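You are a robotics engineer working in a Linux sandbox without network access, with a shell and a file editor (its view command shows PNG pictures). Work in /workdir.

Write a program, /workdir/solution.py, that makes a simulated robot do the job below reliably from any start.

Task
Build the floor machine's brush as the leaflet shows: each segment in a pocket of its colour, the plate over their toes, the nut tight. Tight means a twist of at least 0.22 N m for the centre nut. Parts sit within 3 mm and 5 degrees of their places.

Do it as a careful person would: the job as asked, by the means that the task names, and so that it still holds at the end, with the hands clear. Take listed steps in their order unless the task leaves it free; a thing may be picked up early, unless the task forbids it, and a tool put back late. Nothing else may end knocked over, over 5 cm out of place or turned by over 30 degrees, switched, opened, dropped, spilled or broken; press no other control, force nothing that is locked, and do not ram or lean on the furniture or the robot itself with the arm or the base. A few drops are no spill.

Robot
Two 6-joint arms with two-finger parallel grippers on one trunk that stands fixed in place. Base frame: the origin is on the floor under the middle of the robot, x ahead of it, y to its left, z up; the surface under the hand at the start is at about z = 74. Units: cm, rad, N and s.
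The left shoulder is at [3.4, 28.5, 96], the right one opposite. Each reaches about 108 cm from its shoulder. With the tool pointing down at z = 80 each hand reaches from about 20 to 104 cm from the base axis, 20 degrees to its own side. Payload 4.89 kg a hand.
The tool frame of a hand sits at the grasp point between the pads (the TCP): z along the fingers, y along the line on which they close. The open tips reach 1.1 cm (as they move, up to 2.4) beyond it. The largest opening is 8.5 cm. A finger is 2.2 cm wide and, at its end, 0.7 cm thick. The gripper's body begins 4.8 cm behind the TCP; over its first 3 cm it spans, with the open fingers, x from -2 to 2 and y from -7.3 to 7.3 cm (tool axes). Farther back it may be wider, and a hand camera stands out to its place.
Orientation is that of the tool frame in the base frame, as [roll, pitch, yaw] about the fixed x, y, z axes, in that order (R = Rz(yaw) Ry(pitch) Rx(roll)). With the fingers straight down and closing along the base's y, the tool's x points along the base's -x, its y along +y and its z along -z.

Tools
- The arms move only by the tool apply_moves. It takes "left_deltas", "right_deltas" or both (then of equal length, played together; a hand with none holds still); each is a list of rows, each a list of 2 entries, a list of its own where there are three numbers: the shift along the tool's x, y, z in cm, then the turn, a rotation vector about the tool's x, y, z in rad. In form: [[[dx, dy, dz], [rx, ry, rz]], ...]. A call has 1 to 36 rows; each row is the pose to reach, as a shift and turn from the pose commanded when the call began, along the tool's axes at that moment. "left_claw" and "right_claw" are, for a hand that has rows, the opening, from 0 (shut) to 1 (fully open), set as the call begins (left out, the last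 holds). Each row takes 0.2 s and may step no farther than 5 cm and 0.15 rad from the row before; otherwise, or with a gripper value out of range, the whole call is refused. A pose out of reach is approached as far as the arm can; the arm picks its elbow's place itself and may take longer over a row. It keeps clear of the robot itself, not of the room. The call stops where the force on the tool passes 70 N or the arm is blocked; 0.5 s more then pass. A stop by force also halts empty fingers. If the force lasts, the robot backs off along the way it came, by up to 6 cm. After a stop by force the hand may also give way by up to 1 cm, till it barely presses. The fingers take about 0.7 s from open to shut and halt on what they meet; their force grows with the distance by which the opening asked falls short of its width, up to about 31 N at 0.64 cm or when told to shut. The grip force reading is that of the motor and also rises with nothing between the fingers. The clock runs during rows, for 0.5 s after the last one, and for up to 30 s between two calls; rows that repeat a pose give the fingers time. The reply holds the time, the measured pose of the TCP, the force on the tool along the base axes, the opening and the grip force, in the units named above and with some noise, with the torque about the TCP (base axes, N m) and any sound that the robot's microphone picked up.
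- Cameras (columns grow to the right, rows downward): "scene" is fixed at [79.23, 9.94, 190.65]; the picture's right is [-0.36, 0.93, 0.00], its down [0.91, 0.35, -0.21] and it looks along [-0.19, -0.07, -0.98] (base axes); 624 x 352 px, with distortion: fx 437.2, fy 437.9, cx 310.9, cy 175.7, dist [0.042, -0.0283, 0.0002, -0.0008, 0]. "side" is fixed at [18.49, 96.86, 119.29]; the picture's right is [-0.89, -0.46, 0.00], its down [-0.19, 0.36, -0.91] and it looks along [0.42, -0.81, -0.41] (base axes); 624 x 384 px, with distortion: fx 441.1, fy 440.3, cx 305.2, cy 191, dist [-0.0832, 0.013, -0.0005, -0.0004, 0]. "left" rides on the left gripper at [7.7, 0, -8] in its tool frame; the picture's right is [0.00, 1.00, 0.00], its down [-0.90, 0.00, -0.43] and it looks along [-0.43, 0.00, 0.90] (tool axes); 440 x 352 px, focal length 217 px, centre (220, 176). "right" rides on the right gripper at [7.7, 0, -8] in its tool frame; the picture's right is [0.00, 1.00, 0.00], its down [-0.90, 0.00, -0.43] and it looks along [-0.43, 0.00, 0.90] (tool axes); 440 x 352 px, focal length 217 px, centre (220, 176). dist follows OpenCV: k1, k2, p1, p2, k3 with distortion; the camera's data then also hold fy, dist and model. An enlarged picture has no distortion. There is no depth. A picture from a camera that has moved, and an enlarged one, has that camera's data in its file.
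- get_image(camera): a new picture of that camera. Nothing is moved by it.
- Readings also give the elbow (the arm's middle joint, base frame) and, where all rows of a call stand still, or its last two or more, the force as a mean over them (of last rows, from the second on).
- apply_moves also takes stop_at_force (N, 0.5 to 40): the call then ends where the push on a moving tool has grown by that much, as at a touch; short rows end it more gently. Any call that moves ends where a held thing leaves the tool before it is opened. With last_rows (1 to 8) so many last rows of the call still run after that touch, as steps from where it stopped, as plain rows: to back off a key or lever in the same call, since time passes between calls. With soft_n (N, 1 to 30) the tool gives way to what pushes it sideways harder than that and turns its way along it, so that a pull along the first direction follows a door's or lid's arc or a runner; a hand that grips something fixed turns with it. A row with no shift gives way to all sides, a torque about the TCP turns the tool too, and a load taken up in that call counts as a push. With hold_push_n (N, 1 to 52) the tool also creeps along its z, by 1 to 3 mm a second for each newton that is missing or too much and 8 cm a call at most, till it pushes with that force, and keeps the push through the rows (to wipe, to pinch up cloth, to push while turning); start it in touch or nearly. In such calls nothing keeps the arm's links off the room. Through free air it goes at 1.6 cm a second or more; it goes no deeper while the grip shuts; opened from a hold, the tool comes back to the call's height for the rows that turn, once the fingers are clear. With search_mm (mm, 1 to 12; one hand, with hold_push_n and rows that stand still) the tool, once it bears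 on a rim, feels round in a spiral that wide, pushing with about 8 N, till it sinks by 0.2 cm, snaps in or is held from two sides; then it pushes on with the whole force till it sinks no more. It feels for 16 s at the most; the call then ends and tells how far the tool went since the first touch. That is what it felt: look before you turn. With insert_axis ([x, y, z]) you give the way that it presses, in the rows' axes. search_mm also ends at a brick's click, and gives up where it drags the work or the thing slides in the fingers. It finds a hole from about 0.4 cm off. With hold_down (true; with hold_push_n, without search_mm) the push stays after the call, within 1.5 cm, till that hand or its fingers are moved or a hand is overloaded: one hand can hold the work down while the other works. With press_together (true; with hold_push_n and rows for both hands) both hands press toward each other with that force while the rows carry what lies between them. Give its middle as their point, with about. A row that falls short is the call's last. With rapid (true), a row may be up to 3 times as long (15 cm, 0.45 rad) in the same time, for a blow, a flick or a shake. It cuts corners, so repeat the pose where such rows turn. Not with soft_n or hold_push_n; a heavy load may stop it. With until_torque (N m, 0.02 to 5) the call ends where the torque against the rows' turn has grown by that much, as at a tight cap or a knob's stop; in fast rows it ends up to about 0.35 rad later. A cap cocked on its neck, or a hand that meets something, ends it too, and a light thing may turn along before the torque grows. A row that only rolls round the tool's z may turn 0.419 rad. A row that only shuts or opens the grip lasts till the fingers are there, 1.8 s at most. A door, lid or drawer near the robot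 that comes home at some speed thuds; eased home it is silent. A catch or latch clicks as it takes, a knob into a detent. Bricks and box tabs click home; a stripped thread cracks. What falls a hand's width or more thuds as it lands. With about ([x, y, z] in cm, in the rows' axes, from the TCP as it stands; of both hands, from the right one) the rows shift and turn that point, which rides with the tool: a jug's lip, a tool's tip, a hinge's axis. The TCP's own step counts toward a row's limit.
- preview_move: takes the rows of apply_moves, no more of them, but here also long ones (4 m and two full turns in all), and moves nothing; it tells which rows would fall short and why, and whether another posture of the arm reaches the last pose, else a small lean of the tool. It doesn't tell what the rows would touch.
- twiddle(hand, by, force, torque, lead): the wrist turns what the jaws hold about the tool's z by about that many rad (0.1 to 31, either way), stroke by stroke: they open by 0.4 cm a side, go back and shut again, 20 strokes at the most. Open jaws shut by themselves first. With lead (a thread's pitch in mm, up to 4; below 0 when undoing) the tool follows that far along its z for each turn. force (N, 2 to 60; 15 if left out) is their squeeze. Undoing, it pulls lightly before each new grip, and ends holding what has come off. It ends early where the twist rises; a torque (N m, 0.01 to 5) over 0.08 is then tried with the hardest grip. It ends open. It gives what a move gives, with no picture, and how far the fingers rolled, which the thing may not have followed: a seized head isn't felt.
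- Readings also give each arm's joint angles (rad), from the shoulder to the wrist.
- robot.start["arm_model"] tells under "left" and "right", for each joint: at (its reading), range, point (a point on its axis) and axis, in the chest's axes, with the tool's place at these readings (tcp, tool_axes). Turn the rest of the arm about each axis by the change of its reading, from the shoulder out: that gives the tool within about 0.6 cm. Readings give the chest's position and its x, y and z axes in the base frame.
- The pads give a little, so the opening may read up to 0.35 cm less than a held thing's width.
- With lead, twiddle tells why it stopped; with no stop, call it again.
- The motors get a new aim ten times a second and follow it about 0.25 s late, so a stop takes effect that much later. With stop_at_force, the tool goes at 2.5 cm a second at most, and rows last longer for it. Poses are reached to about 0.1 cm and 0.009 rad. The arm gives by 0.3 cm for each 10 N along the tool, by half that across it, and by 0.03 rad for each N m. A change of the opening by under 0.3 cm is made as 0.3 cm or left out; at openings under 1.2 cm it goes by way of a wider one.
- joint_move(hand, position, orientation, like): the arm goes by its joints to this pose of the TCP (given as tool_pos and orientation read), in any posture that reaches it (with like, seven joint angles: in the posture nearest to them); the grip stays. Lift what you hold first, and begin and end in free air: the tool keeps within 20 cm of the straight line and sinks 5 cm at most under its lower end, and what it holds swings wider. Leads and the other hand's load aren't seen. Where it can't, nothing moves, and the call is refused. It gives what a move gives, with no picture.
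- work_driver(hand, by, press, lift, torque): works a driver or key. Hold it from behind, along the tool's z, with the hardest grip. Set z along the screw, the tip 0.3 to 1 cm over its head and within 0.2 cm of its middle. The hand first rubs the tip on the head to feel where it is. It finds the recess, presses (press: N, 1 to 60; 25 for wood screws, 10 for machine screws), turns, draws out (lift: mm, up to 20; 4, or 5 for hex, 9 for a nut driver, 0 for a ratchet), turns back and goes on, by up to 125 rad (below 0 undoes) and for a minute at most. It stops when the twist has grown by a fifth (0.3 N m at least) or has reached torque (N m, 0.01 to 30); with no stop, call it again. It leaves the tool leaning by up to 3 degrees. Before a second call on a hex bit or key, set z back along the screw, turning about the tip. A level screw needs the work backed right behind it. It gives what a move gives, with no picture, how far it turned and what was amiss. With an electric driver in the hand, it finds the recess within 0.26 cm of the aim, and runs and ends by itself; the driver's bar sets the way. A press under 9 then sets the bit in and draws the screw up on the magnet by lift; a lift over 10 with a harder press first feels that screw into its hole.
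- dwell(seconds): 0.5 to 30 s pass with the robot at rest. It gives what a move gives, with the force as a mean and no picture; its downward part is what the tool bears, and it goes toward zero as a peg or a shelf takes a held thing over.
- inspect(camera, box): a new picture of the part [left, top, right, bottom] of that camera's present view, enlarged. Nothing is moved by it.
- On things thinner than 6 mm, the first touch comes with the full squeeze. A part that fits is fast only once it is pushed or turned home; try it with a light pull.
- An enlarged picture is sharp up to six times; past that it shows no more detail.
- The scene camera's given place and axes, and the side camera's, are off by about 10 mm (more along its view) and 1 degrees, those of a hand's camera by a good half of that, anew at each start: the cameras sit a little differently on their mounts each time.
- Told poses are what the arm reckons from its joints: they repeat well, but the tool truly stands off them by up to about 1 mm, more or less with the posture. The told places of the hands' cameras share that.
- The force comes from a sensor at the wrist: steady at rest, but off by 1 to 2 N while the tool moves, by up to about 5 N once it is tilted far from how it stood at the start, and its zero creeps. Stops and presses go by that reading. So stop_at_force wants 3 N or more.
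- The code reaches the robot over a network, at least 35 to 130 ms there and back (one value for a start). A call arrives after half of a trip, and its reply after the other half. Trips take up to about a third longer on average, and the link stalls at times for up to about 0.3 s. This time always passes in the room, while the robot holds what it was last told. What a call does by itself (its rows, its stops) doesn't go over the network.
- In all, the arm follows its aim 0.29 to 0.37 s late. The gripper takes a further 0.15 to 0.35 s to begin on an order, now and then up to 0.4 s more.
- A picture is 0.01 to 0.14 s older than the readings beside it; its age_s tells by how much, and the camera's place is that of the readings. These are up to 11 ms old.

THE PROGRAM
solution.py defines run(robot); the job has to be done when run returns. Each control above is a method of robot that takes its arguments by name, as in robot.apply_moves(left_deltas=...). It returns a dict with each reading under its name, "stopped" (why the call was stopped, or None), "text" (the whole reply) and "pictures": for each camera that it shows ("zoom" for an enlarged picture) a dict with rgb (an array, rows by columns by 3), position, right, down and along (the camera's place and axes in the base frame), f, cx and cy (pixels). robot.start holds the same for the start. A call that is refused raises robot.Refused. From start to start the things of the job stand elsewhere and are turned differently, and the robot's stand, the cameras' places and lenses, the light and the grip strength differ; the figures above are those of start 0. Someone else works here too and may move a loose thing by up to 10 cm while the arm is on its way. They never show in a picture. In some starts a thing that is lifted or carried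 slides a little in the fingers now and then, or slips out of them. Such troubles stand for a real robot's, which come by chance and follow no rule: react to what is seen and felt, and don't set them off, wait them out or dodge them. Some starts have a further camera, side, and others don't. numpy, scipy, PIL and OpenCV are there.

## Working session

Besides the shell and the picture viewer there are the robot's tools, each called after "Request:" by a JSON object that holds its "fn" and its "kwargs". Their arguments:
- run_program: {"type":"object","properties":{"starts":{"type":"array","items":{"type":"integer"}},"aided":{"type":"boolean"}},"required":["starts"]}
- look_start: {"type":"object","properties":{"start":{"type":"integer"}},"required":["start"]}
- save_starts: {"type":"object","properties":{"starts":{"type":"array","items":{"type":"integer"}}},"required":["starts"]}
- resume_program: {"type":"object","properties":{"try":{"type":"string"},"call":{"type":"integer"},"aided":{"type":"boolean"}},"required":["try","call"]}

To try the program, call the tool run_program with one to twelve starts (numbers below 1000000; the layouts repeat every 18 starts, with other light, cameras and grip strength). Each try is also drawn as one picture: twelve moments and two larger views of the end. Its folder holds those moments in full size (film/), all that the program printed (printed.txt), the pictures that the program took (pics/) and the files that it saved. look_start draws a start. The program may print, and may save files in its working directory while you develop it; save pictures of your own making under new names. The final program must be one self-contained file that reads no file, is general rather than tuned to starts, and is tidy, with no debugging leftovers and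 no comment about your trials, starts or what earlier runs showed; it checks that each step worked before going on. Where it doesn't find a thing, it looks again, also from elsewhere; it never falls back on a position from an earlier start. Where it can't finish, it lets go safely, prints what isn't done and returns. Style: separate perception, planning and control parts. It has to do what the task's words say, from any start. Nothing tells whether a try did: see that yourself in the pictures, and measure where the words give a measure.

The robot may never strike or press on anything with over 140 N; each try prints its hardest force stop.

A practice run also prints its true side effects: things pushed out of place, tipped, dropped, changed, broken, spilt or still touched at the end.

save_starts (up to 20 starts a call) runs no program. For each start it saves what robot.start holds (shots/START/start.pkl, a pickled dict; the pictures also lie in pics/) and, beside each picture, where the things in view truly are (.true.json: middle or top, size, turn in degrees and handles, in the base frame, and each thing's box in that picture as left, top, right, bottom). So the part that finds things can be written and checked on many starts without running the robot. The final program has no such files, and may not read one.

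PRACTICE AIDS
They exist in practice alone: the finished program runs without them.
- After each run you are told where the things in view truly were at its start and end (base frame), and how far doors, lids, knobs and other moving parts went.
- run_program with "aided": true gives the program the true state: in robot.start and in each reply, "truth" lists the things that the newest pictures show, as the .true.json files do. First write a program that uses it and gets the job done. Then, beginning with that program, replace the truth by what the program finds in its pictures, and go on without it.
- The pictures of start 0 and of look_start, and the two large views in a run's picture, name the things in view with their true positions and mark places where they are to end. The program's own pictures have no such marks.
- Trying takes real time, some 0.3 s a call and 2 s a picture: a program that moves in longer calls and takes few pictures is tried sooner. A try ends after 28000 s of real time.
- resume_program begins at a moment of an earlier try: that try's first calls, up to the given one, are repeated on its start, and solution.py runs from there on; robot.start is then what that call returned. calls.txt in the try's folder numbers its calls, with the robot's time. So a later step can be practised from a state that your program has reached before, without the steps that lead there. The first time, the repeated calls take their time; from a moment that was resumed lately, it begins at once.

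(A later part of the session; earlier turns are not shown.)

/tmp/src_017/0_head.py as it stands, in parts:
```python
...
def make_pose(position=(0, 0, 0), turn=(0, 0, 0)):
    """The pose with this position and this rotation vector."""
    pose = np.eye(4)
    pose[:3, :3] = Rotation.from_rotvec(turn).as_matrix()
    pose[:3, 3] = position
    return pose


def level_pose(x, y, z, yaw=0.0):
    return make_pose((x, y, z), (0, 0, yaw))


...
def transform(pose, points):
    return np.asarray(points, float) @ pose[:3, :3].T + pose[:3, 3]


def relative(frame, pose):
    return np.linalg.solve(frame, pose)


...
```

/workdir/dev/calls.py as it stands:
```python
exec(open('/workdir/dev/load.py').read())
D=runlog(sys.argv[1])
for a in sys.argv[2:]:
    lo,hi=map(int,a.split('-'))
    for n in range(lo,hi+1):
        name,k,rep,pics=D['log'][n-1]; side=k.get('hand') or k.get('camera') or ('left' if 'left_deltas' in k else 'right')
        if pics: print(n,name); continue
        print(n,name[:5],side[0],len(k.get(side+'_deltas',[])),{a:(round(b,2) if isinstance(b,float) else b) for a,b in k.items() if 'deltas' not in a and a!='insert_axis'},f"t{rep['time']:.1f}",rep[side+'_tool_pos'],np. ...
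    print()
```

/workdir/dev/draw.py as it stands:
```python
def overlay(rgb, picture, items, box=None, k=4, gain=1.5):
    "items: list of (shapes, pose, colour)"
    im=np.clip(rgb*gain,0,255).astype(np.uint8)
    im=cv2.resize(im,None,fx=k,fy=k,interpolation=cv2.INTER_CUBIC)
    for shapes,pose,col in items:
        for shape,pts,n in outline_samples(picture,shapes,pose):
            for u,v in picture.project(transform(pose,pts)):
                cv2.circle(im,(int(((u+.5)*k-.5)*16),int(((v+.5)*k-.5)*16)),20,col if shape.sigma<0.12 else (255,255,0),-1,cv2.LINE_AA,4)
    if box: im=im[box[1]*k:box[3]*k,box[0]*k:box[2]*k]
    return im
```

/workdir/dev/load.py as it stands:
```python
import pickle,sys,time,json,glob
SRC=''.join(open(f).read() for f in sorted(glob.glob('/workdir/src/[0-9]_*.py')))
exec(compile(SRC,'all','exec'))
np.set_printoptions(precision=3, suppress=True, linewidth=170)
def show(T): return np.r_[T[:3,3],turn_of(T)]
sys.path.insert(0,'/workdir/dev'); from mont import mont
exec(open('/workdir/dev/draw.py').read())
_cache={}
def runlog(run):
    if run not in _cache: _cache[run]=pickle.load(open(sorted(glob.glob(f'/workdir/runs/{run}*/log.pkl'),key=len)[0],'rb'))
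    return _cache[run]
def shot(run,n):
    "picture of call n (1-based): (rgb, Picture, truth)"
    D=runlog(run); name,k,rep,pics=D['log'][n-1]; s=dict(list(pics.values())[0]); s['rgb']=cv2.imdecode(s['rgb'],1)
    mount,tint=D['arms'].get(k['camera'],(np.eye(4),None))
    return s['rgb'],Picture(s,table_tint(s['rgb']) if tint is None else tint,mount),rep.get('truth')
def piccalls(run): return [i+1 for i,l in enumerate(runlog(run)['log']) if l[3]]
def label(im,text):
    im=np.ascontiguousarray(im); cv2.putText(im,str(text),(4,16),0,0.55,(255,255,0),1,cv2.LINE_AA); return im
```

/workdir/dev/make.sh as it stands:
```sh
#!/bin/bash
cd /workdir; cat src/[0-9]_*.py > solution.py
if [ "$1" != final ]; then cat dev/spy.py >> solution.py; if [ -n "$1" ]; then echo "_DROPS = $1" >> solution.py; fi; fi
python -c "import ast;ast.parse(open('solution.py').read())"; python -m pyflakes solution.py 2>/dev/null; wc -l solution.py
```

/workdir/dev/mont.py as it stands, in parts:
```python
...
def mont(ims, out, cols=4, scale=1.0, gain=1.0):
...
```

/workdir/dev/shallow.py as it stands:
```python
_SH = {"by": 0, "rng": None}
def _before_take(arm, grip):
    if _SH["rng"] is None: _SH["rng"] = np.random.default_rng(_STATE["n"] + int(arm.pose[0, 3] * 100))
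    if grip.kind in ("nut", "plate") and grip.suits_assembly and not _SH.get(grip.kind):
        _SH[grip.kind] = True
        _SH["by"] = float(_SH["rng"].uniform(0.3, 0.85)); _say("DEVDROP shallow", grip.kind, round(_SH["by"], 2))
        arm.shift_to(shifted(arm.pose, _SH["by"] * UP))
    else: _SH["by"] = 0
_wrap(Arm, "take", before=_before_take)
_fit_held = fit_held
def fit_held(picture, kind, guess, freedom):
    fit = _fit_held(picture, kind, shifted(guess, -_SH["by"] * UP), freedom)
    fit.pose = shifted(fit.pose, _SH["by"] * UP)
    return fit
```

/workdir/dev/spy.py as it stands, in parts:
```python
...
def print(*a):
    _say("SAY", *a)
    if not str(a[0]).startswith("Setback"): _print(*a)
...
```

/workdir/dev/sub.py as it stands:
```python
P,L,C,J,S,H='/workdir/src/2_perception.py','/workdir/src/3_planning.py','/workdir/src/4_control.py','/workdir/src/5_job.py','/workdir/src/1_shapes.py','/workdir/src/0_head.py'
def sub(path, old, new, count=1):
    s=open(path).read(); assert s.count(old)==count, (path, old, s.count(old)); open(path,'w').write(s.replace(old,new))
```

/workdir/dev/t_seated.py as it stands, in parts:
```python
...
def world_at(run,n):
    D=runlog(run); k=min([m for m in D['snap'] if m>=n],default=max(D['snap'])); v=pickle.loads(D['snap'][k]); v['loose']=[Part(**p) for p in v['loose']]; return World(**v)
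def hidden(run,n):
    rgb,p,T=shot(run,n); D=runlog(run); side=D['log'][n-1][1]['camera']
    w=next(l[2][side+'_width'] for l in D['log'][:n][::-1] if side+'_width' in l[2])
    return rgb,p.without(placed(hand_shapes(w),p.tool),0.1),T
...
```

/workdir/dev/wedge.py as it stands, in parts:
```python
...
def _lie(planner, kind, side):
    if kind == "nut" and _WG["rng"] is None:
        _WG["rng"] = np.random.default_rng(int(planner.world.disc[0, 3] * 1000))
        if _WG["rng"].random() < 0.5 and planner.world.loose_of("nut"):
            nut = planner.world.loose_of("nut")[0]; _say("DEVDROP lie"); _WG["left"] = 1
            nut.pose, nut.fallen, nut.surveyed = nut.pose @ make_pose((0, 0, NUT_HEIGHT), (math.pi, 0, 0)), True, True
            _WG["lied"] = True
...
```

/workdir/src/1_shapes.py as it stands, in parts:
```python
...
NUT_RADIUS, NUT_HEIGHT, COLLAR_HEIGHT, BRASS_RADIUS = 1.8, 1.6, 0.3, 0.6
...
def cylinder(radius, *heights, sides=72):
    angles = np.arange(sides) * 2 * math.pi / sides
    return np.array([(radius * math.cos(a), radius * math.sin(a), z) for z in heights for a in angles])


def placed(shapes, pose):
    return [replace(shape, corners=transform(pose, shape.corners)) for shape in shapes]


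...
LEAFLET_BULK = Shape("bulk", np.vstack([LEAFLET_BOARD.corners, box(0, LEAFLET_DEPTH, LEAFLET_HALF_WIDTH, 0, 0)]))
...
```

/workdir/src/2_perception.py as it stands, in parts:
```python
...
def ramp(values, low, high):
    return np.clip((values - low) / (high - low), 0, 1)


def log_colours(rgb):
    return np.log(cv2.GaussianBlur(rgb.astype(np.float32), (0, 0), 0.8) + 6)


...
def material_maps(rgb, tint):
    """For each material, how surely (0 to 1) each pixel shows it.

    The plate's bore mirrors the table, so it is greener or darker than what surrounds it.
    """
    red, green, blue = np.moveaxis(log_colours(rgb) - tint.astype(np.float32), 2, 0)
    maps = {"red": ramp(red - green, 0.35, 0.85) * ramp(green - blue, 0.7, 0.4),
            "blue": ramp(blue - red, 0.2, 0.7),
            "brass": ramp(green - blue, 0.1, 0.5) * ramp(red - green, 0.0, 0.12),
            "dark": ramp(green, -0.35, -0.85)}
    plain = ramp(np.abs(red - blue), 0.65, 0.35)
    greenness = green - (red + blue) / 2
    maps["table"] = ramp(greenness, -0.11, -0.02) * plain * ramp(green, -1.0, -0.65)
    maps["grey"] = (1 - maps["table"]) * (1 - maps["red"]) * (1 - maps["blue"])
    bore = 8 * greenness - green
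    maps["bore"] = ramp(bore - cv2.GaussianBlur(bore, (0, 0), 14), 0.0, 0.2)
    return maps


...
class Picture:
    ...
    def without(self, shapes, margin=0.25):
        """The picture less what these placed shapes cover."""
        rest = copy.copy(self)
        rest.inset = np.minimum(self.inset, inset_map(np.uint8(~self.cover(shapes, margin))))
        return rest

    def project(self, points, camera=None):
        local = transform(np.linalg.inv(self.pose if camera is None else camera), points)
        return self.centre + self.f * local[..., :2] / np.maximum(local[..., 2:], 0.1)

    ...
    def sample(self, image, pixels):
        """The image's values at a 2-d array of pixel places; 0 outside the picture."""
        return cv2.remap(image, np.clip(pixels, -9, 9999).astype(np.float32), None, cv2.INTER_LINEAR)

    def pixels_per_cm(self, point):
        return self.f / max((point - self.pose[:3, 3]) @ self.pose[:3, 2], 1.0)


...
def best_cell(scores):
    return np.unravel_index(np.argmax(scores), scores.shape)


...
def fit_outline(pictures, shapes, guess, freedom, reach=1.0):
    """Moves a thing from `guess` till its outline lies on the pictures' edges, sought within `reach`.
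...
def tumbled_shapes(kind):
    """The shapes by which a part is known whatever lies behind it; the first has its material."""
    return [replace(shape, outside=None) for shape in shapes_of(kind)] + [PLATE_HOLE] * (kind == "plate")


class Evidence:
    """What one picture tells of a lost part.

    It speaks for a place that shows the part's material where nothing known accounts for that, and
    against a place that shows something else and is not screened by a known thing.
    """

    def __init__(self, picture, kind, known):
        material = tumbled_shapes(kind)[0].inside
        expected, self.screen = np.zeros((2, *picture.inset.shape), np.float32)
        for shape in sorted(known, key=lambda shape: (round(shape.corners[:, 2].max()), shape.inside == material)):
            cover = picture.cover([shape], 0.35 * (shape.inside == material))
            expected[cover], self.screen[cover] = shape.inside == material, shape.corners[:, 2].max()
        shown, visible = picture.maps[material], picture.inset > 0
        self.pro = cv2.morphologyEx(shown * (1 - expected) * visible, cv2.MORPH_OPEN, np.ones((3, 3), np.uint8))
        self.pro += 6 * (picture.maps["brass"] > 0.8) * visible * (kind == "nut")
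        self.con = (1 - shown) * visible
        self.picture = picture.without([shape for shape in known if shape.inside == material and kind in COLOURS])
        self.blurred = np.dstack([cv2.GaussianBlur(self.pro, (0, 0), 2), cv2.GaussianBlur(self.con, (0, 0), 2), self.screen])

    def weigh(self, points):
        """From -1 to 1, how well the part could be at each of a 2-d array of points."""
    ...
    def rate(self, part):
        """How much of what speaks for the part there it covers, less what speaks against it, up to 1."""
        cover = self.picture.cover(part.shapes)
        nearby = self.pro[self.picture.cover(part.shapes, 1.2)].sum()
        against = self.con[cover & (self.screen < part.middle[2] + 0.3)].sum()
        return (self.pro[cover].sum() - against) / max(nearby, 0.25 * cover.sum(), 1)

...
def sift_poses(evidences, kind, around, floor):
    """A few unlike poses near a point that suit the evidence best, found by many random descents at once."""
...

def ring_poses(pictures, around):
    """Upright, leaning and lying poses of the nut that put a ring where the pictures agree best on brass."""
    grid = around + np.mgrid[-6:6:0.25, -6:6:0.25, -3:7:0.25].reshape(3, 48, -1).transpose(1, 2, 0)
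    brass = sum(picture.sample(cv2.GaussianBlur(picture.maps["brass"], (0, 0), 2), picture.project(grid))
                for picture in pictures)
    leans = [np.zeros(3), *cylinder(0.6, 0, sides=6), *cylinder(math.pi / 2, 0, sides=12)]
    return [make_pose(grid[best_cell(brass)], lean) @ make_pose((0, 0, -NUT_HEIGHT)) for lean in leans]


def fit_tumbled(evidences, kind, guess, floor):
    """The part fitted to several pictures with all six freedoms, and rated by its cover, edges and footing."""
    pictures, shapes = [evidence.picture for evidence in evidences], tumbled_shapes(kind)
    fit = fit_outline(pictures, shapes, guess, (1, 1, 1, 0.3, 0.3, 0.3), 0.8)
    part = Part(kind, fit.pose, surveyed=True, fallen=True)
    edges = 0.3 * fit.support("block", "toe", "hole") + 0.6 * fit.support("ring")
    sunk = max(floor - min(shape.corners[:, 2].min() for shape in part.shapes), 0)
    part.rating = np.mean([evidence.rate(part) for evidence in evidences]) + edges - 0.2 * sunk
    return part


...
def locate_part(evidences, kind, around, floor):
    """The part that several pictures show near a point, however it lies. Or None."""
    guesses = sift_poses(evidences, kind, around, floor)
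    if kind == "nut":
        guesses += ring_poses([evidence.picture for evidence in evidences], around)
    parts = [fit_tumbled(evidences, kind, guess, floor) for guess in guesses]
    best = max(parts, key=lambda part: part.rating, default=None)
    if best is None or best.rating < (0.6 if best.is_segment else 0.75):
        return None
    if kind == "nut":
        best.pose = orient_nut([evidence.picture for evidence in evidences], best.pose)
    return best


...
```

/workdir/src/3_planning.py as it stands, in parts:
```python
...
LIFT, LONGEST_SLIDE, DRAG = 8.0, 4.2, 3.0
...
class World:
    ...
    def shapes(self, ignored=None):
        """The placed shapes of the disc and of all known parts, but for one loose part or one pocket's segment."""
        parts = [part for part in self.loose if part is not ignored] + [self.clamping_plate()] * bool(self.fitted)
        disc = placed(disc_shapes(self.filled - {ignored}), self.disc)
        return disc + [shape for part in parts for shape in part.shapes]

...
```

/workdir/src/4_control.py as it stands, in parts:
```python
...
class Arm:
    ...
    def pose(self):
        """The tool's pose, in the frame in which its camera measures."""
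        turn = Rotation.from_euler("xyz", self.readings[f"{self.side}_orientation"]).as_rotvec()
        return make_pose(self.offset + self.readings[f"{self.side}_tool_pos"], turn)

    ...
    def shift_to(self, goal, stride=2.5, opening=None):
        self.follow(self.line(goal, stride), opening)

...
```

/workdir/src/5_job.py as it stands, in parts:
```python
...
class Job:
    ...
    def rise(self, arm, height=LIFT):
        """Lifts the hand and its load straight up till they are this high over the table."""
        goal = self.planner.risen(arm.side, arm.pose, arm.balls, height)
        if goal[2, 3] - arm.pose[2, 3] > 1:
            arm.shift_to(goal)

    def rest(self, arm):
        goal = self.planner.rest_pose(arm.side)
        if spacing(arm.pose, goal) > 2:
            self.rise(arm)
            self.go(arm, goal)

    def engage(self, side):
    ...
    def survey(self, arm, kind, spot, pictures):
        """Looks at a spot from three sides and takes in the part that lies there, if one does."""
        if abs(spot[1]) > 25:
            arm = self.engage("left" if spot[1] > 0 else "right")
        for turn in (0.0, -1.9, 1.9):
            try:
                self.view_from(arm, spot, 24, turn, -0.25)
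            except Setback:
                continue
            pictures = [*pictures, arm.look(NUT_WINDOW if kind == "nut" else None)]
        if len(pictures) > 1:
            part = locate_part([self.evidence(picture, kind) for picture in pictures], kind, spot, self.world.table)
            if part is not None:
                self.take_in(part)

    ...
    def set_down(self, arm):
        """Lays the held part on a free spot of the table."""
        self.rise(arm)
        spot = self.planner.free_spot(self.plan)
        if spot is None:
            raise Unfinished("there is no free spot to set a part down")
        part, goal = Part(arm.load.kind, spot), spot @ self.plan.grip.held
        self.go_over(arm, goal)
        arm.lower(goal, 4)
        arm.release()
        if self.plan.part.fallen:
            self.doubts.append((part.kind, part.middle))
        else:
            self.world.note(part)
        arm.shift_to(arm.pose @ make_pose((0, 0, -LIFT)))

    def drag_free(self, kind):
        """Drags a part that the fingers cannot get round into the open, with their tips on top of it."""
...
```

```bash
cd /workdir && cat > dev/t_miss.py <<'EOF'
__name__='x'; exec(open('/workdir/dev/t_seated.py').read())
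ims=[]
for run in sys.argv[1:]:
    lines=open(f'/workdir/runs/{run}/trace.txt').read().split('\n'); pc=piccalls(run); D=runlog(run)
    tr=next(t for l in D['log'][::-1] if l[3] for t in (l[2].get('truth') or []) if 'nut' in t['name']); c0=np.array(tr['centre'])
    last=max(int(l[1:].split()[0]) for l in lines if '!' in l or 'Setback' in l); w=world_at(run,pc[-1])
    print(run,tr['centre'],tr['yaw'],tr['tilt'],'on disc',np.round(relative(w.disc,make_pose(c0))[:3,3],1))
    sv=[(int(m[1]),np.array(m[2].split(),float)) for l in lines if (m:=re.match(r'\[(\d+) \d+s\] SURVEY nut \[([^\]]*)\]',l)) and int(m[1])>last]
    n0,spot=min(sv,key=lambda e:np.hypot(*(e[1]-c0)[:2])); print('  nearest survey',n0,spot,'of',len(sv))
    for n in [min(k for k in pc if k>last)]+[k for k in pc if k>n0][:3]:
        rgb,p,T=hidden(run,n); c=p.project(c0); r=5*p.pixels_per_cm(c0)
        M=np.array([[150/r,0,150-c[0]*150/r],[0,150/r,150-c[1]*150/r]])
        v=np.clip(255*(rgb/160.)**0.75,0,255).astype(np.uint8); v[p.maps['brass']>0.8]=(0,255,0)
        ims.append(label(cv2.warpAffine(v,M,(300,300),flags=cv2.INTER_CUBIC),n))
mont(ims,'/workdir/view/m.png',cols=4)
EOF
python dev/t_miss.py 018_start43 018_start44 018_start47; python dev/calls.py 018_start43 366-368 | cut -c1-330; python dev/calls.py 018_start46 265-267 | cut -c1-330
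```

```text
018_start43 [72.3, 3.5, 77.2] -121.0 90 on disc [-3.2 12.6  1.9]
  nearest survey 469 [71.7  0.2 77.3] of 11
018_start44 [56.7, -0.6, 77.2] -169.0 90 on disc [-3.6 -8.6  1.8]
  nearest survey 306 [56.6 -1.3 77.4] of 10
018_start47 [69.7, -32.9, 77.2] -44.0 90 on disc [  5.2 -10.2   1.9]
  nearest survey 367 [ 68.3 -31.9  77.3] of 10
366 apply l 16 {'stop_at_force': 4} t873.1 [77.71, 19.43, 77.36] [-3.14, 0.79, -1.14] w 3.51 F [0.2, 2.4, 1.3] M [-0.24, -0.03, 0.09] 39.9 stopped in row 12 (left hand): the force on the to
367 apply l 5 {'left_claw': 0.56} t875.5 [77.71, 19.43, 77.37] [-3.14, 0.79, -1.14] w 4.8 F [0.1, 2.5, 0.8] M [-0.26, -0.04, 0.1] 0.1 
368 apply l 6 {} t877.1 [79.23, 15.58, 81.58] [-3.14, 0.78, -1.15] w 4.8 F [-0.4, 2.3, 0.5] M [-0.23, -0.06, 0.02] 0.1 

265 apply r 15 {'stop_at_force': 4} t674.7 [85.95, -19.76, 76.63] [-3.14, -0.79, -1.62] w 3.56 F [-2.2, -0.5, 2.4] M [0.23, -0.27, 0.22] 24.5 stopped in row 13 (right hand): the force on the t
266 apply r 5 {'right_claw': 0.57} t676.8 [85.95, -19.76, 76.63] [-3.14, -0.79, -1.62] w 4.85 F [-2.8, -0.5, 1.6] M [0.2, -0.31, 0.27] 0.0 
267 apply r 6 {} t678.7 [85.99, -15.34, 81.22] [-3.14, -0.78, -1.61] w 4.85 F [-2.7, -0.4, 1.3] M [0.17, -0.28, 0.25] 0.0 
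```

View /workdir/view/m.png

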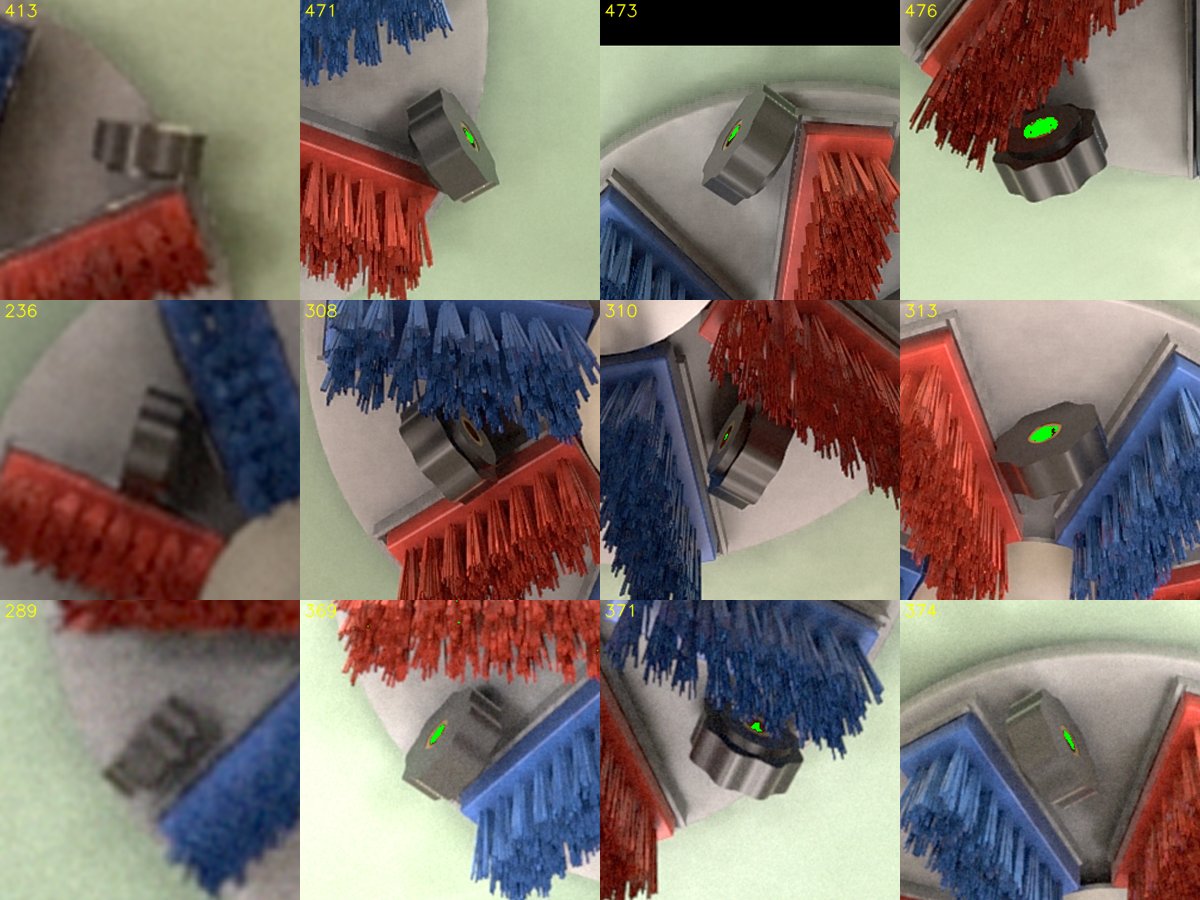

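```bash
cd /workdir && cat > dev/t_miss2.py <<'EOF'
__name__='x'; exec(open('/workdir/dev/t_seated.py').read())
for run in sys.argv[1:]:
    lines=open(f'/workdir/runs/{run}/trace.txt').read().split('\n'); pc=piccalls(run); D=runlog(run)
    tr=next(t for l in D['log'][::-1] if l[3] for t in (l[2].get('truth') or []) if 'nut' in t['name']); c0=np.array(tr['centre'])
    last=max(int(l[1:].split()[0]) for l in lines if 'Setback' in l); w=world_at(run,pc[-1]); print(run,tr['yaw'])
    sv=[(int(m[1]),np.array(m[2].split(),float)) for l in lines if (m:=re.match(r'\[(\d+) \d+s\] SURVEY nut \[([^\]]*)\]',l)) and int(m[1])>last]
    for n0,spot in sv:
        ns=[k for k in pc if k>n0][:3]; d=np.hypot(*(spot-c0)[:2])
        evs=[Evidence(hidden(run,k)[1].without(placed([LEAFLET_BULK],w.leaflet)),'nut',w.shapes()) for k in ns]; pics=[e.picture for e in evs]
        gs=sift_poses(evs,'nut',spot,w.table)+ring_poses(pics,spot); q=max((fit_tumbled(evs,'nut',g,w.table) for g in gs),key=lambda q:q.rating)
        f=fit_outline(pics,tumbled_shapes('nut'),q.pose,(.01,.01,.01,0,0,0),0.2)
        if d<7 or q.rating>0.3: print(f'  {n0} d{d:.1f} err{np.linalg.norm(q.middle-c0):.1f}',np.round(q.pose[:3,2],1),round(float(q.rating),2),np.round([e.rate(q) for e in evs],2),f.agreed.get('ring'),f.sought.get('ring'))
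EOF
python dev/t_miss2.py 018_start43 018_start44 018_start47; python - <<'EOF'
exec(open('/workdir/dev/load.py').read())
l=runlog('018_start46')['log']
for n in (266,267,268): print(n, l[n-1][0], str(l[n-1][1])[:260], l[n-1][2]['right_joint angles'], l[n-1][2]['right_tool_pos'])
print(l[266][2]['text'][:500])
st=pickle.load(open('/workdir/shots/0/start.pkl','rb')); print(st['arm_model']['right']['range'])
EOF
```

```text
018_start43 -121.0
  415 d18.6 err21.6 [-0.7  0.7 -0.1] 0.46 [0.67 0.45 0.25] 0 46
  428 d17.1 err14.6 [ 0.   0.9 -0.5] 0.34 [0.3  0.46 0.26] 0 50
  448 d12.9 err9.6 [ 0.1 -0.   1. ] 0.42 [0.33 0.4  0.53] 0 94
  455 d15.2 err12.5 [-0.8 -0.4  0.4] 0.32 [0.05 0.71 0.21] 0 22
  462 d7.7 err9.1 [-0.6  0.6 -0.5] 0.54 [0.56 0.54 0.51] 0 50
  469 d3.4 err0.1 [ 0.9 -0.5  0.1] 1.02 [0.35 0.21 0.69] 25 25
  476 d10.7 err9.1 [-0.6 -0.6 -0.5] 0.5 [0.59 0.56 0.34] 0 48
  483 d17.4 err16.1 [-0.  -1.   0.1] 0.45 [0.32 0.61 0.42] 0 68
  490 d21.8 err21.8 [ 0.7 -0.7  0.2] 0.46 [0.38 0.39 0.61] 0 27
  497 d22.9 err21.3 [-0.7 -0.7  0.2] 0.47 [0.38 0.51 0.52] 0 52
018_start44 -169.0
  264 d9.3 err12.3 [ 0.6 -0.2  0.7] 0.43 [0.44 0.41 0.43] 0 82
  271 d17.9 err16.8 [-0.7  0.7 -0.3] 0.54 [0.71 0.34 0.59] 0 47
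  278 d19.3 err14.5 [-0.5  0.8  0.4] 0.33 [0.29 0.4  0.3 ] 0 53
  292 d13.6 err13.0 [-0.2 -0.3  0.9] 0.32 [0.03 0.54 0.39] 0 90
  306 d0.7 err2.9 [ 0.2 -1.  -0. ] 0.41 [0.3  0.13 0.51] 24 45
  313 d7.5 err7.6 [0.6 0.7 0.4] 0.38 [0.04 0.5  0.61] 0 50
018_start47 -44.0
  299 d17.2 err17.6 [0.4 0.8 0.3] 0.62 [0.48 0.53 0.6 ] 3 28
  318 d11.5 err16.8 [ 0.4 -0.7 -0.6] 0.42 [0.33 0.51 0.61] 0 51
  332 d19.5 err17.7 [1.  0.  0.2] 0.51 [0.62 0.39 0.51] 2 66
  339 d21.5 err16.2 [-0.7  0.3  0.6] 0.53 [0.66 0.45 0.47] 0 80
  346 d20.2 err15.1 [-0.5  0.9 -0. ] 0.54 [0.5  0.63 0.48] 0 68
  353 d15.8 err16.3 [-0.   1.   0.1] 0.56 [0.57 0.58 0.5 ] 2 47
  360 d9.1 err11.7 [ 0.7 -0.7  0.2] 0.58 [0.74 0.36 0.64] 0 27
  367 d1.7 err4.3 [ 0.2 -0.4  0.9] 0.55 [0.6  0.57 0.49] 0 87
  374 d7.6 err8.2 [-0.  -0.9 -0.5] 0.42 [0.09 0.42 0.72] 1 50
266 apply_moves {'right_deltas': [[[0.0, 0.0, 0.0], [0.0, 0.0, 0.0]], [[0.0, 0.0, 0.0], [0.0, 0.0, 0.0]], [[0.0, 0.0, 0.0], [0.0, 0.0, 0.0]], [[0.0, 0.0, 0.0], [0.0, 0.0, 0.0]], [[0.0, 0.0, 0.0], [0.0, 0.0, 0.0]]], 'right_claw': 0.5697538100820634} [0.304, 1.332, 0.0, 0.473, 1.471, 2.299, -1.089] [85.95, -19.76, 76.63]
267 apply_moves {'right_deltas': [[[2.0435781499336508e-15, -1.180673904120874e-14, -2.0000000000000004], [-8.506381499129702e-18, -9.188339612808703e-17, 8.373272316273352e-19]], [[4.10965264197612e-15, -9.386282258835083e-15, -4.000000000000001], [-8.506381499129702e-18, -9 [0.351, 1.452, 0.0, 0.098, 1.189, 2.285, -1.044] [85.99, -15.34, 81.22]
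268 apply_moves {'right_deltas': [[[1.682802782807855, 0.4607341431234798, -1.4338857288351725], [-2.3035804045536136e-19, 2.46378629904149e-18, -6.341200512195115e-19]], [[3.365605565615699, 0.9214682862469602, -2.8677714576703552], [-2.3035804045536136e-19, 2.46378629904149 [0.353, 1.244, 0.0, 0.302, 1.187, 2.285, -1.044] [84.14, -15.89, 89.97]
time: 678.7
left_tool_pos: [35.98, 52.63, 107.76]
left_orientation: [3.14, 0.0, 3.14]
left_wrist_force: [0.5, 0.4, -0.1]
left_moment: [-0.06, 0.08, 0.01]
left_width: 5.15
left_finger_force: 0.1
left_joint angles: [-0.775, -0.499, 0.0, 2.105, 1.607, 1.571, -0.778]
left_elbow: [-7.99, 27.31, 133.3]
right_tool_pos: [85.99, -15.34, 81.22]
right_orientation: [-3.138, -0.785, -1.613]
right_wrist_force: [-2.7, -0.4, 1.3]
right_moment: [0.17, -0.28, 0.25]
right_width: 4.85
right_finger_force: 0.0
right_
[[-2.96706, 2.96706], [-1.65806, 1.95477], [0.0, 0.0], [0.03491, 2.86234], [-1.15192, 4.76475], [-2.96706, 2.96706], [-3.05433, 3.05433]]
```

```bash
cd /workdir && cat > /tmp/e6.py <<'EOF'
exec(open('dev/sub.py').read())
s=open(P).read(); a=s.index('def ring_poses'); b=s.index('def fit_tumbled')
s=s[:a]+'''def ring_poses(pictures, around):
    """Upright, leaning and lying poses of the nut, each placed so that the rings in view fall on brass."""
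    grid = around + np.mgrid[-6:6:0.25, -6:6:0.25, -3:7:0.25].reshape(3, 48, -1).transpose(1, 2, 0)
    brass = [cv2.GaussianBlur(picture.maps["brass"] * (picture.inset > 0), (0, 0), 2) for picture in pictures]
    poses = []
    for lean in (np.zeros(3), *cylinder(0.6, 0, sides=6), *cylinder(math.pi / 2, 0, sides=20)[:10]):
        half, scores = make_pose(turn=lean)[:3, 2] * NUT_HEIGHT / 2, 0
        for picture, image in zip(pictures, brass):
            near_face = half * np.sign(half @ (picture.pose[:3, 3] - around))
            scores = scores + picture.sample(image, picture.project(grid + near_face))
        poses.append(make_pose(grid[best_cell(scores)] - half, lean))
    return poses


'''+s[b:]
open(P,'w').write(s)
sub(J, '''        arm.shift_to(arm.pose @ make_pose((0, 0, -LIFT)))

    def drag_free''', '''        self.rise(arm)

    def drag_free''')
EOF
python /tmp/e6.py; awk '/^\[46[0-9]/{f=1} f' runs/018_start43/trace.txt | grep -v "disc " | head -8 | cut -c1-150; sed -i 's/if d<7 or q.rating>0.3/if d<7 or q.rating>0.57/' dev/t_miss2.py; python dev/t_miss2.py 018_start43 018_start44 018_start47
```

```text
[462 1107s] LOCATED None
[462 1107s] SURVEY nut [79.3  0.2 77.3]
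[469 1126s] LOCATED None
[469 1126s] SURVEY nut [71.7  0.2 77.3]
[476 1147s] LOCATED None
[476 1147s] SURVEY nut [66.3 -5.3 77.3]
[483 1169s] LOCATED None
[483 1169s] SURVEY nut [ 66.4 -12.9  77.3]
018_start43 -121.0
  469 d3.4 err0.1 [ 0.8 -0.6  0.1] 1.02 [0.34 0.23 0.69] 25 25
018_start44 -169.0
  306 d0.7 err3.2 [ 0.6  0.5 -0.6] 0.35 [0.32 0.41 0.31] 0 77
018_start47 -44.0
  299 d17.2 err17.6 [0.4 0.8 0.3] 0.62 [0.48 0.53 0.6 ] 3 28
  360 d9.1 err11.7 [ 0.7 -0.7  0.2] 0.58 [0.74 0.36 0.64] 0 27
  367 d1.7 err4.3 [ 0.2 -0.4  0.9] 0.55 [0.6  0.57 0.49] 0 87
```

```bash
cd /workdir && cat > /tmp/t.py <<'EOF'
__name__='x'; exec(open('/workdir/dev/t_seated.py').read())
ims=[]
for run,n0,spot,c0,yaw in (('018_start44',306,(56.6,-1.3,77.4),(56.7,-0.6,77.2),-169),('018_start47',367,(68.3,-31.9,77.3),(69.7,-32.9,77.2),-44)):
    pc=piccalls(run); w=world_at(run,pc[-1]); ns=[k for k in pc if k>n0][:3]; spot=np.array(spot); c0=np.array(c0)
    evs=[Evidence(hidden(run,k)[1],'nut',w.shapes()) for k in ns]; pics=[e.picture for e in evs]
    print(run,[np.round(transform(g,(0,0,.8))-c0,1).tolist() for g in ring_poses(pics,spot)[6:12]])
    for a in np.arange(0,180,30):
        g=make_pose(c0)@level_pose(0,0,0,math.radians(a))@make_pose(turn=(math.pi/2,0,0))@make_pose((0,0,-.8)); q=fit_tumbled(evs,'nut',g,74)
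        print('  ',a,round(float(q.rating),2),np.round(q.middle-c0,1),np.round(q.pose[:3,2],1),np.round([e.rate(q) for e in evs],2))
    for k,e in zip(ns,evs):
        b=e.picture.maps['brass']; ims.append(label(np.uint8(np.dstack([b*255,np.minimum(e.pro,1)*160,hidden(run,k)[0][...,1]])),k))
mont(ims,'/workdir/view/m.png',cols=3)
EOF
python /tmp/t.py
```

```text
018_start44 [[0.6, 0.5, -2.5], [-0.1, 0.0, -0.0], [-0.1, 0.0, -0.0], [-0.4, 0.0, -0.0], [-0.9, -1.9, 3.5], [-0.4, 1.0, -2.8]]
   0 0.15 [-0.2  0.1  0. ] [ 0.3 -1.  -0.1] [ 0.15 -0.79  0.33]
   30 0.16 [-0.2  0.1  0.1] [ 0.3 -1.  -0.1] [ 0.15 -0.77  0.34]
   60 0.02 [-0.2 -0.   0.3] [ 0.7 -0.7  0.1] [ 0.02 -0.59  0.3 ]
   90 0.18 [-0.1  0.3 -0. ] [ 1.   0.2 -0. ] [ 0.3  -0.35  0.58]
   120 0.15 [-0.1  0.2 -0.1] [0.7 0.7 0.1] [ 0.23 -0.43  0.54]
   150 0.11 [-0.   0.   0.2] [ 0.4  0.9 -0. ] [ 0.09 -0.54  0.35]
018_start47 [[-0.2, -0.2, -0.7], [-3.7, -0.5, 4.8], [-3.4, -0.5, 4.8], [0.6, -1.0, -1.9], [0.8, -0.8, -1.9], [-4.2, 0.2, 6.8]]
   0 0.12 [0.1 0.  0.3] [-0.  -1.   0.1] [ 0.07 -0.19  0.18]
   30 0.04 [-0.2 -0.2  0.2] [ 0.4 -0.9  0.1] [ 0.04 -0.2   0.27]
   60 0.16 [ 0.2 -0.3 -0.8] [ 0.8 -0.5 -0.2] [0.06 0.02 0.41]
   90 0.06 [ 0.1  0.2 -0. ] [ 1.   0.1 -0.2] [-0.36 -0.05  0.25]
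   120 0.19 [ 0.2 -0.1  0.1] [0.7 0.7 0.1] [-0.04 -0.21  0.2 ]
   150 0.46 [-0.2  0.3  0.1] [0.6 0.8 0.1] [0.34 0.   0.3 ]
```

View /workdir/view/m.png

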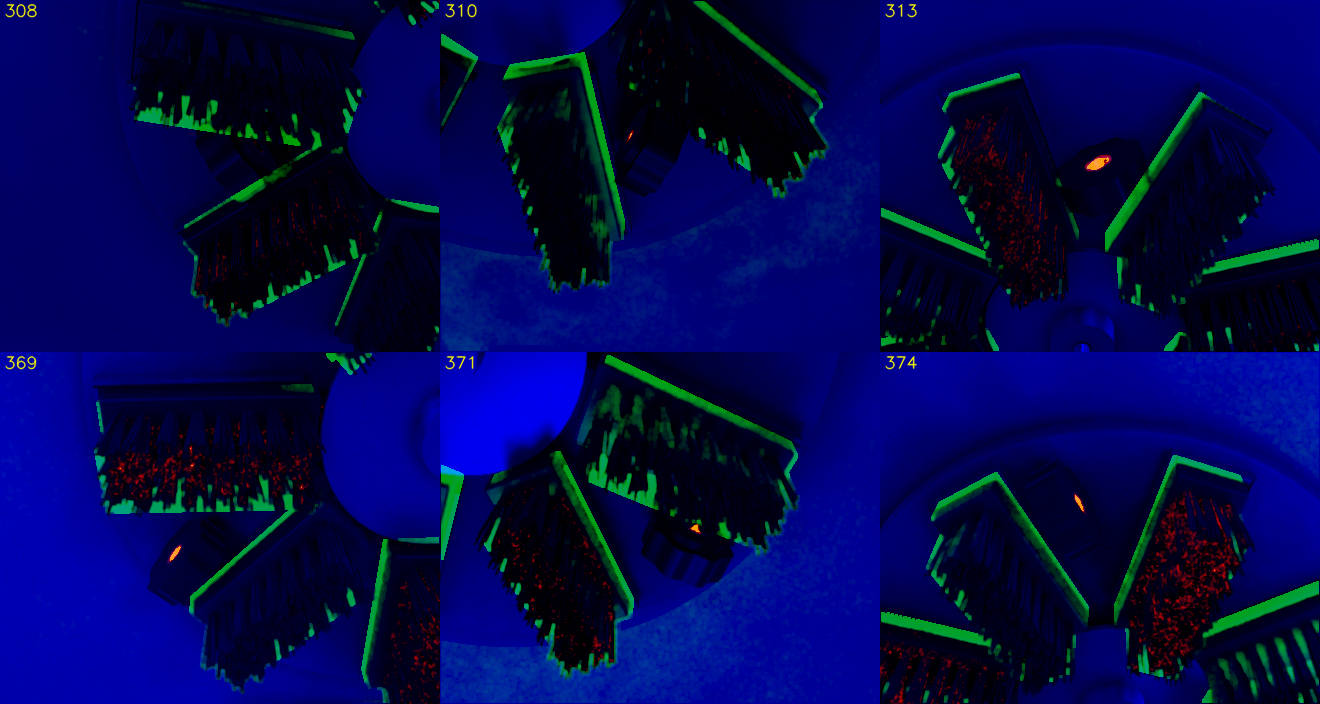

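```bash
cd /workdir && cat > /tmp/e7.py <<'EOF'
exec(open('dev/sub.py').read())
sub(P, '''            "brass": ramp(green - blue, 0.1, 0.5) * ramp(red - green, 0.0, 0.12),
''', '''            "brass": ramp(green - blue, 0.1, 0.5) * ramp(red - green, 0.0, 0.12) * ramp(red - green, 1.3, 0.9),
''')
sub(P, '''    against a place that shows something else and is not screened by a known thing.
    """''', '''    against a place that shows something else and is not screened by a known thing. On the disc, only
    its brass tells the nut from other grey things.
    """''')
sub(P, '''            cover = picture.cover([shape], 0.35 * (shape.inside == material))
            expected[cover], self.screen[cover] = shape.inside == material, shape.corners[:, 2].max()
''', '''            alike = shape.inside == material or kind == "nut"
            cover = picture.cover([shape], 0.35 * alike)
            expected[cover], self.screen[cover] = alike, shape.corners[:, 2].max()
''')
sub(P, '''        self.pro += 6 * (picture.maps["brass"] > 0.8) * visible * (kind == "nut")
        self.con = (1 - shown) * visible
''', '''        self.con = (1 - shown) * visible
        if kind == "nut":
            self.pro += 6 * ramp(picture.maps["brass"], 0.5, 0.9) * visible
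            self.con *= 1 - picture.maps["dark"]
''')
EOF
python /tmp/e7.py; python - <<'EOF'
__name__='x'; exec(open('/workdir/dev/t_seated.py').read())
for run,n,c0 in (('018_start47',374,(69.7,-32.9,77.2)),('018_start44',313,(56.7,-0.6,77.2)),('018_start44',308,(56.7,-0.6,77.2)),('018_start44',310,(56.7,-0.6,77.2)),('018_start43',476,(72.3,3.5,77.2))):
    rgb,p,T=hidden(run,n); tint=runlog(run)['arms'][runlog(run)['log'][n-1][1]['camera']][1]
    r,g,b=np.moveaxis(log_colours(rgb)-tint.astype(np.float32),2,0); old=ramp(g-b,0.1,0.5)*ramp(r-g,0,0.12)
    yy,xx=np.mgrid[:rgb.shape[0],:rgb.shape[1]]; c=p.project(np.array(c0)); near=np.hypot(xx-c[0],yy-c[1])<1.1*p.pixels_per_cm(np.array(c0))
    q=lambda m:(int(m.sum()),np.round(np.percentile((r-g)[m],[5,50,95]),2),np.round(np.percentile((g-b)[m],[5,50,95]),2)) if m.any() else None
    print(run,n,'ring',q((old>0.4)&near),'else',q((old>0.4)&~near))
EOF
python dev/t_miss2.py 018_start43 018_start44 018_start47
```

```text
018_start47 374 ring (77, array([0.34, 0.43, 0.56]), array([0.28, 0.52, 0.85])) else (699, array([1.25, 1.43, 1.59]), array([0.26, 0.29, 0.38]))
018_start44 313 ring (247, array([0.33, 0.41, 0.79]), array([0.29, 0.5 , 1.11])) else (43, array([1.4 , 1.52, 1.61]), array([0.26, 0.27, 0.3 ]))
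018_start44 308 ring None else (4, array([0.67, 1.19, 1.53]), array([0.27, 0.28, 0.28]))
018_start44 310 ring (19, array([0.55, 0.62, 0.73]), array([0.31, 0.37, 0.5 ])) else None
018_start43 476 ring (355, array([0.49, 0.79, 0.98]), array([0.33, 0.51, 0.69])) else (48, array([0.55, 0.7 , 1.54]), array([0.26, 0.32, 0.43]))
018_start43 -121.0
  469 d3.4 err0.2 [ 0.8 -0.6  0.1] 1.07 [0.31 0.17 0.93] 25 25
018_start44 -169.0
  306 d0.7 err0.2 [ 0.3 -1.  -0.1] 0.54 [-0.    0.05  0.82] 27 66
018_start47 -44.0
  360 d9.1 err0.7 [ 0.7 -0.5  0.4] 0.64 [ 0.98 -0.06  1.  ] 0 19
  367 d1.7 err0.5 [0.7 0.7 0.1] 0.54 [0.38 0.16 0.29] 29 66
```

```bash
cd /workdir && cat > /tmp/e8.py <<'EOF'
exec(open('dev/sub.py').read())
sub(P, '''best.rating < (0.6 if best.is_segment else 0.75):''', '''best.rating < {"plate": 0.75, "nut": 0.2}.get(kind, 0.6):''')
sub(J, '''        """Looks at a spot from three sides and takes in the part that lies there, if one does."""''', '''        """Looks at a spot from several sides and takes in the part that lies there, if one does."""''')
sub(J, '''        for turn in (0.0, -1.9, 1.9):
''', '''        for turn in (-2.4, -1.2, 0.0, 1.2, 2.4) if kind == "nut" else (0.0, -1.9, 1.9):
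''')
EOF
python /tmp/e8.py; timeout 570 python dev/t_nut.py 015 016 017 018 > /tmp/nut.txt 2>&1; python - <<'EOF'
import re,ast,numpy as np
good=[];bad=[];none=[]
for l in open('/tmp/nut.txt'):
    m=re.match(r'(\S+) (\d+) (None|\(.*\)) (\[.*\]) \d+s',l)
    if not m: print(l[:150]); continue
    q=ast.literal_eval(m[3]); tr=ast.literal_eval(m[4])
    if q is None: none.append((m[1],m[2])); continue
    e=np.linalg.norm(q[0]); tilt=np.degrees(np.arccos(np.clip(q[1][2]/np.linalg.norm(q[1]),-1,1)))
    (good if e<1 else bad).append((q[2],round(float(e),1),int(tilt-tr[1]),m[1][:2]+m[1][8:],m[2]))
print('good',len(good),sorted(good)[:10]); print('tilt off',[g for g in good if abs(g[2])>20]); print('bad',sorted(bad)[::-1][:10]); print('none',none)
EOF
```

```text
good 62 [(0.37, 0.2, 0, '1844', '306'), (0.38, 0.7, -23, '1843', '469'), (0.43, 0.1, 0, '1845', '339'), (0.43, 0.2, -5, '1844', '313'), (0.48, 0.4, 5, '1847', '374'), (0.55, 0.4, -53, '1847', '367'), (0.81, 0.1, -5, '1843', '476'), (0.83, 0.1, 0, '1619', '715'), (0.95, 0.2, -106, '1848', '280'), (1.05, 0.3, 21, '1845', '323')]
tilt off [(1.6, 0.1, -126, '1843', '280'), (0.38, 0.7, -23, '1843', '469'), (1.05, 0.3, 21, '1845', '323'), (1.6, 0.1, -154, '1846', '298'), (0.55, 0.4, -53, '1847', '367'), (0.95, 0.2, -106, '1848', '280')]
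bad [(1.47, 1.3, 90, '1846', '365'), (1.27, 12.8, 30, '1848', '302'), (0.42, 4.6, -111, '1848', '259'), (0.25, 2.5, -11, '1844', '254'), (0.23, 1.3, -44, '1844', '271')]
none []
```

```bash
cd /workdir && sed -i 's/"nut": 0.2}.get(kind, 0.6)/"nut": 0.45}.get(kind, 0.6)/' src/2_perception.py && sed -i 's/if _WG\["rng"\].random() < 0.5 and/if _WG["rng"].random() < 0.0 and/' dev/wedge.py && dev/make.sh && cat dev/wedge.py >> solution.py && python -c "import solution"
```

```text
2064 solution.py
```

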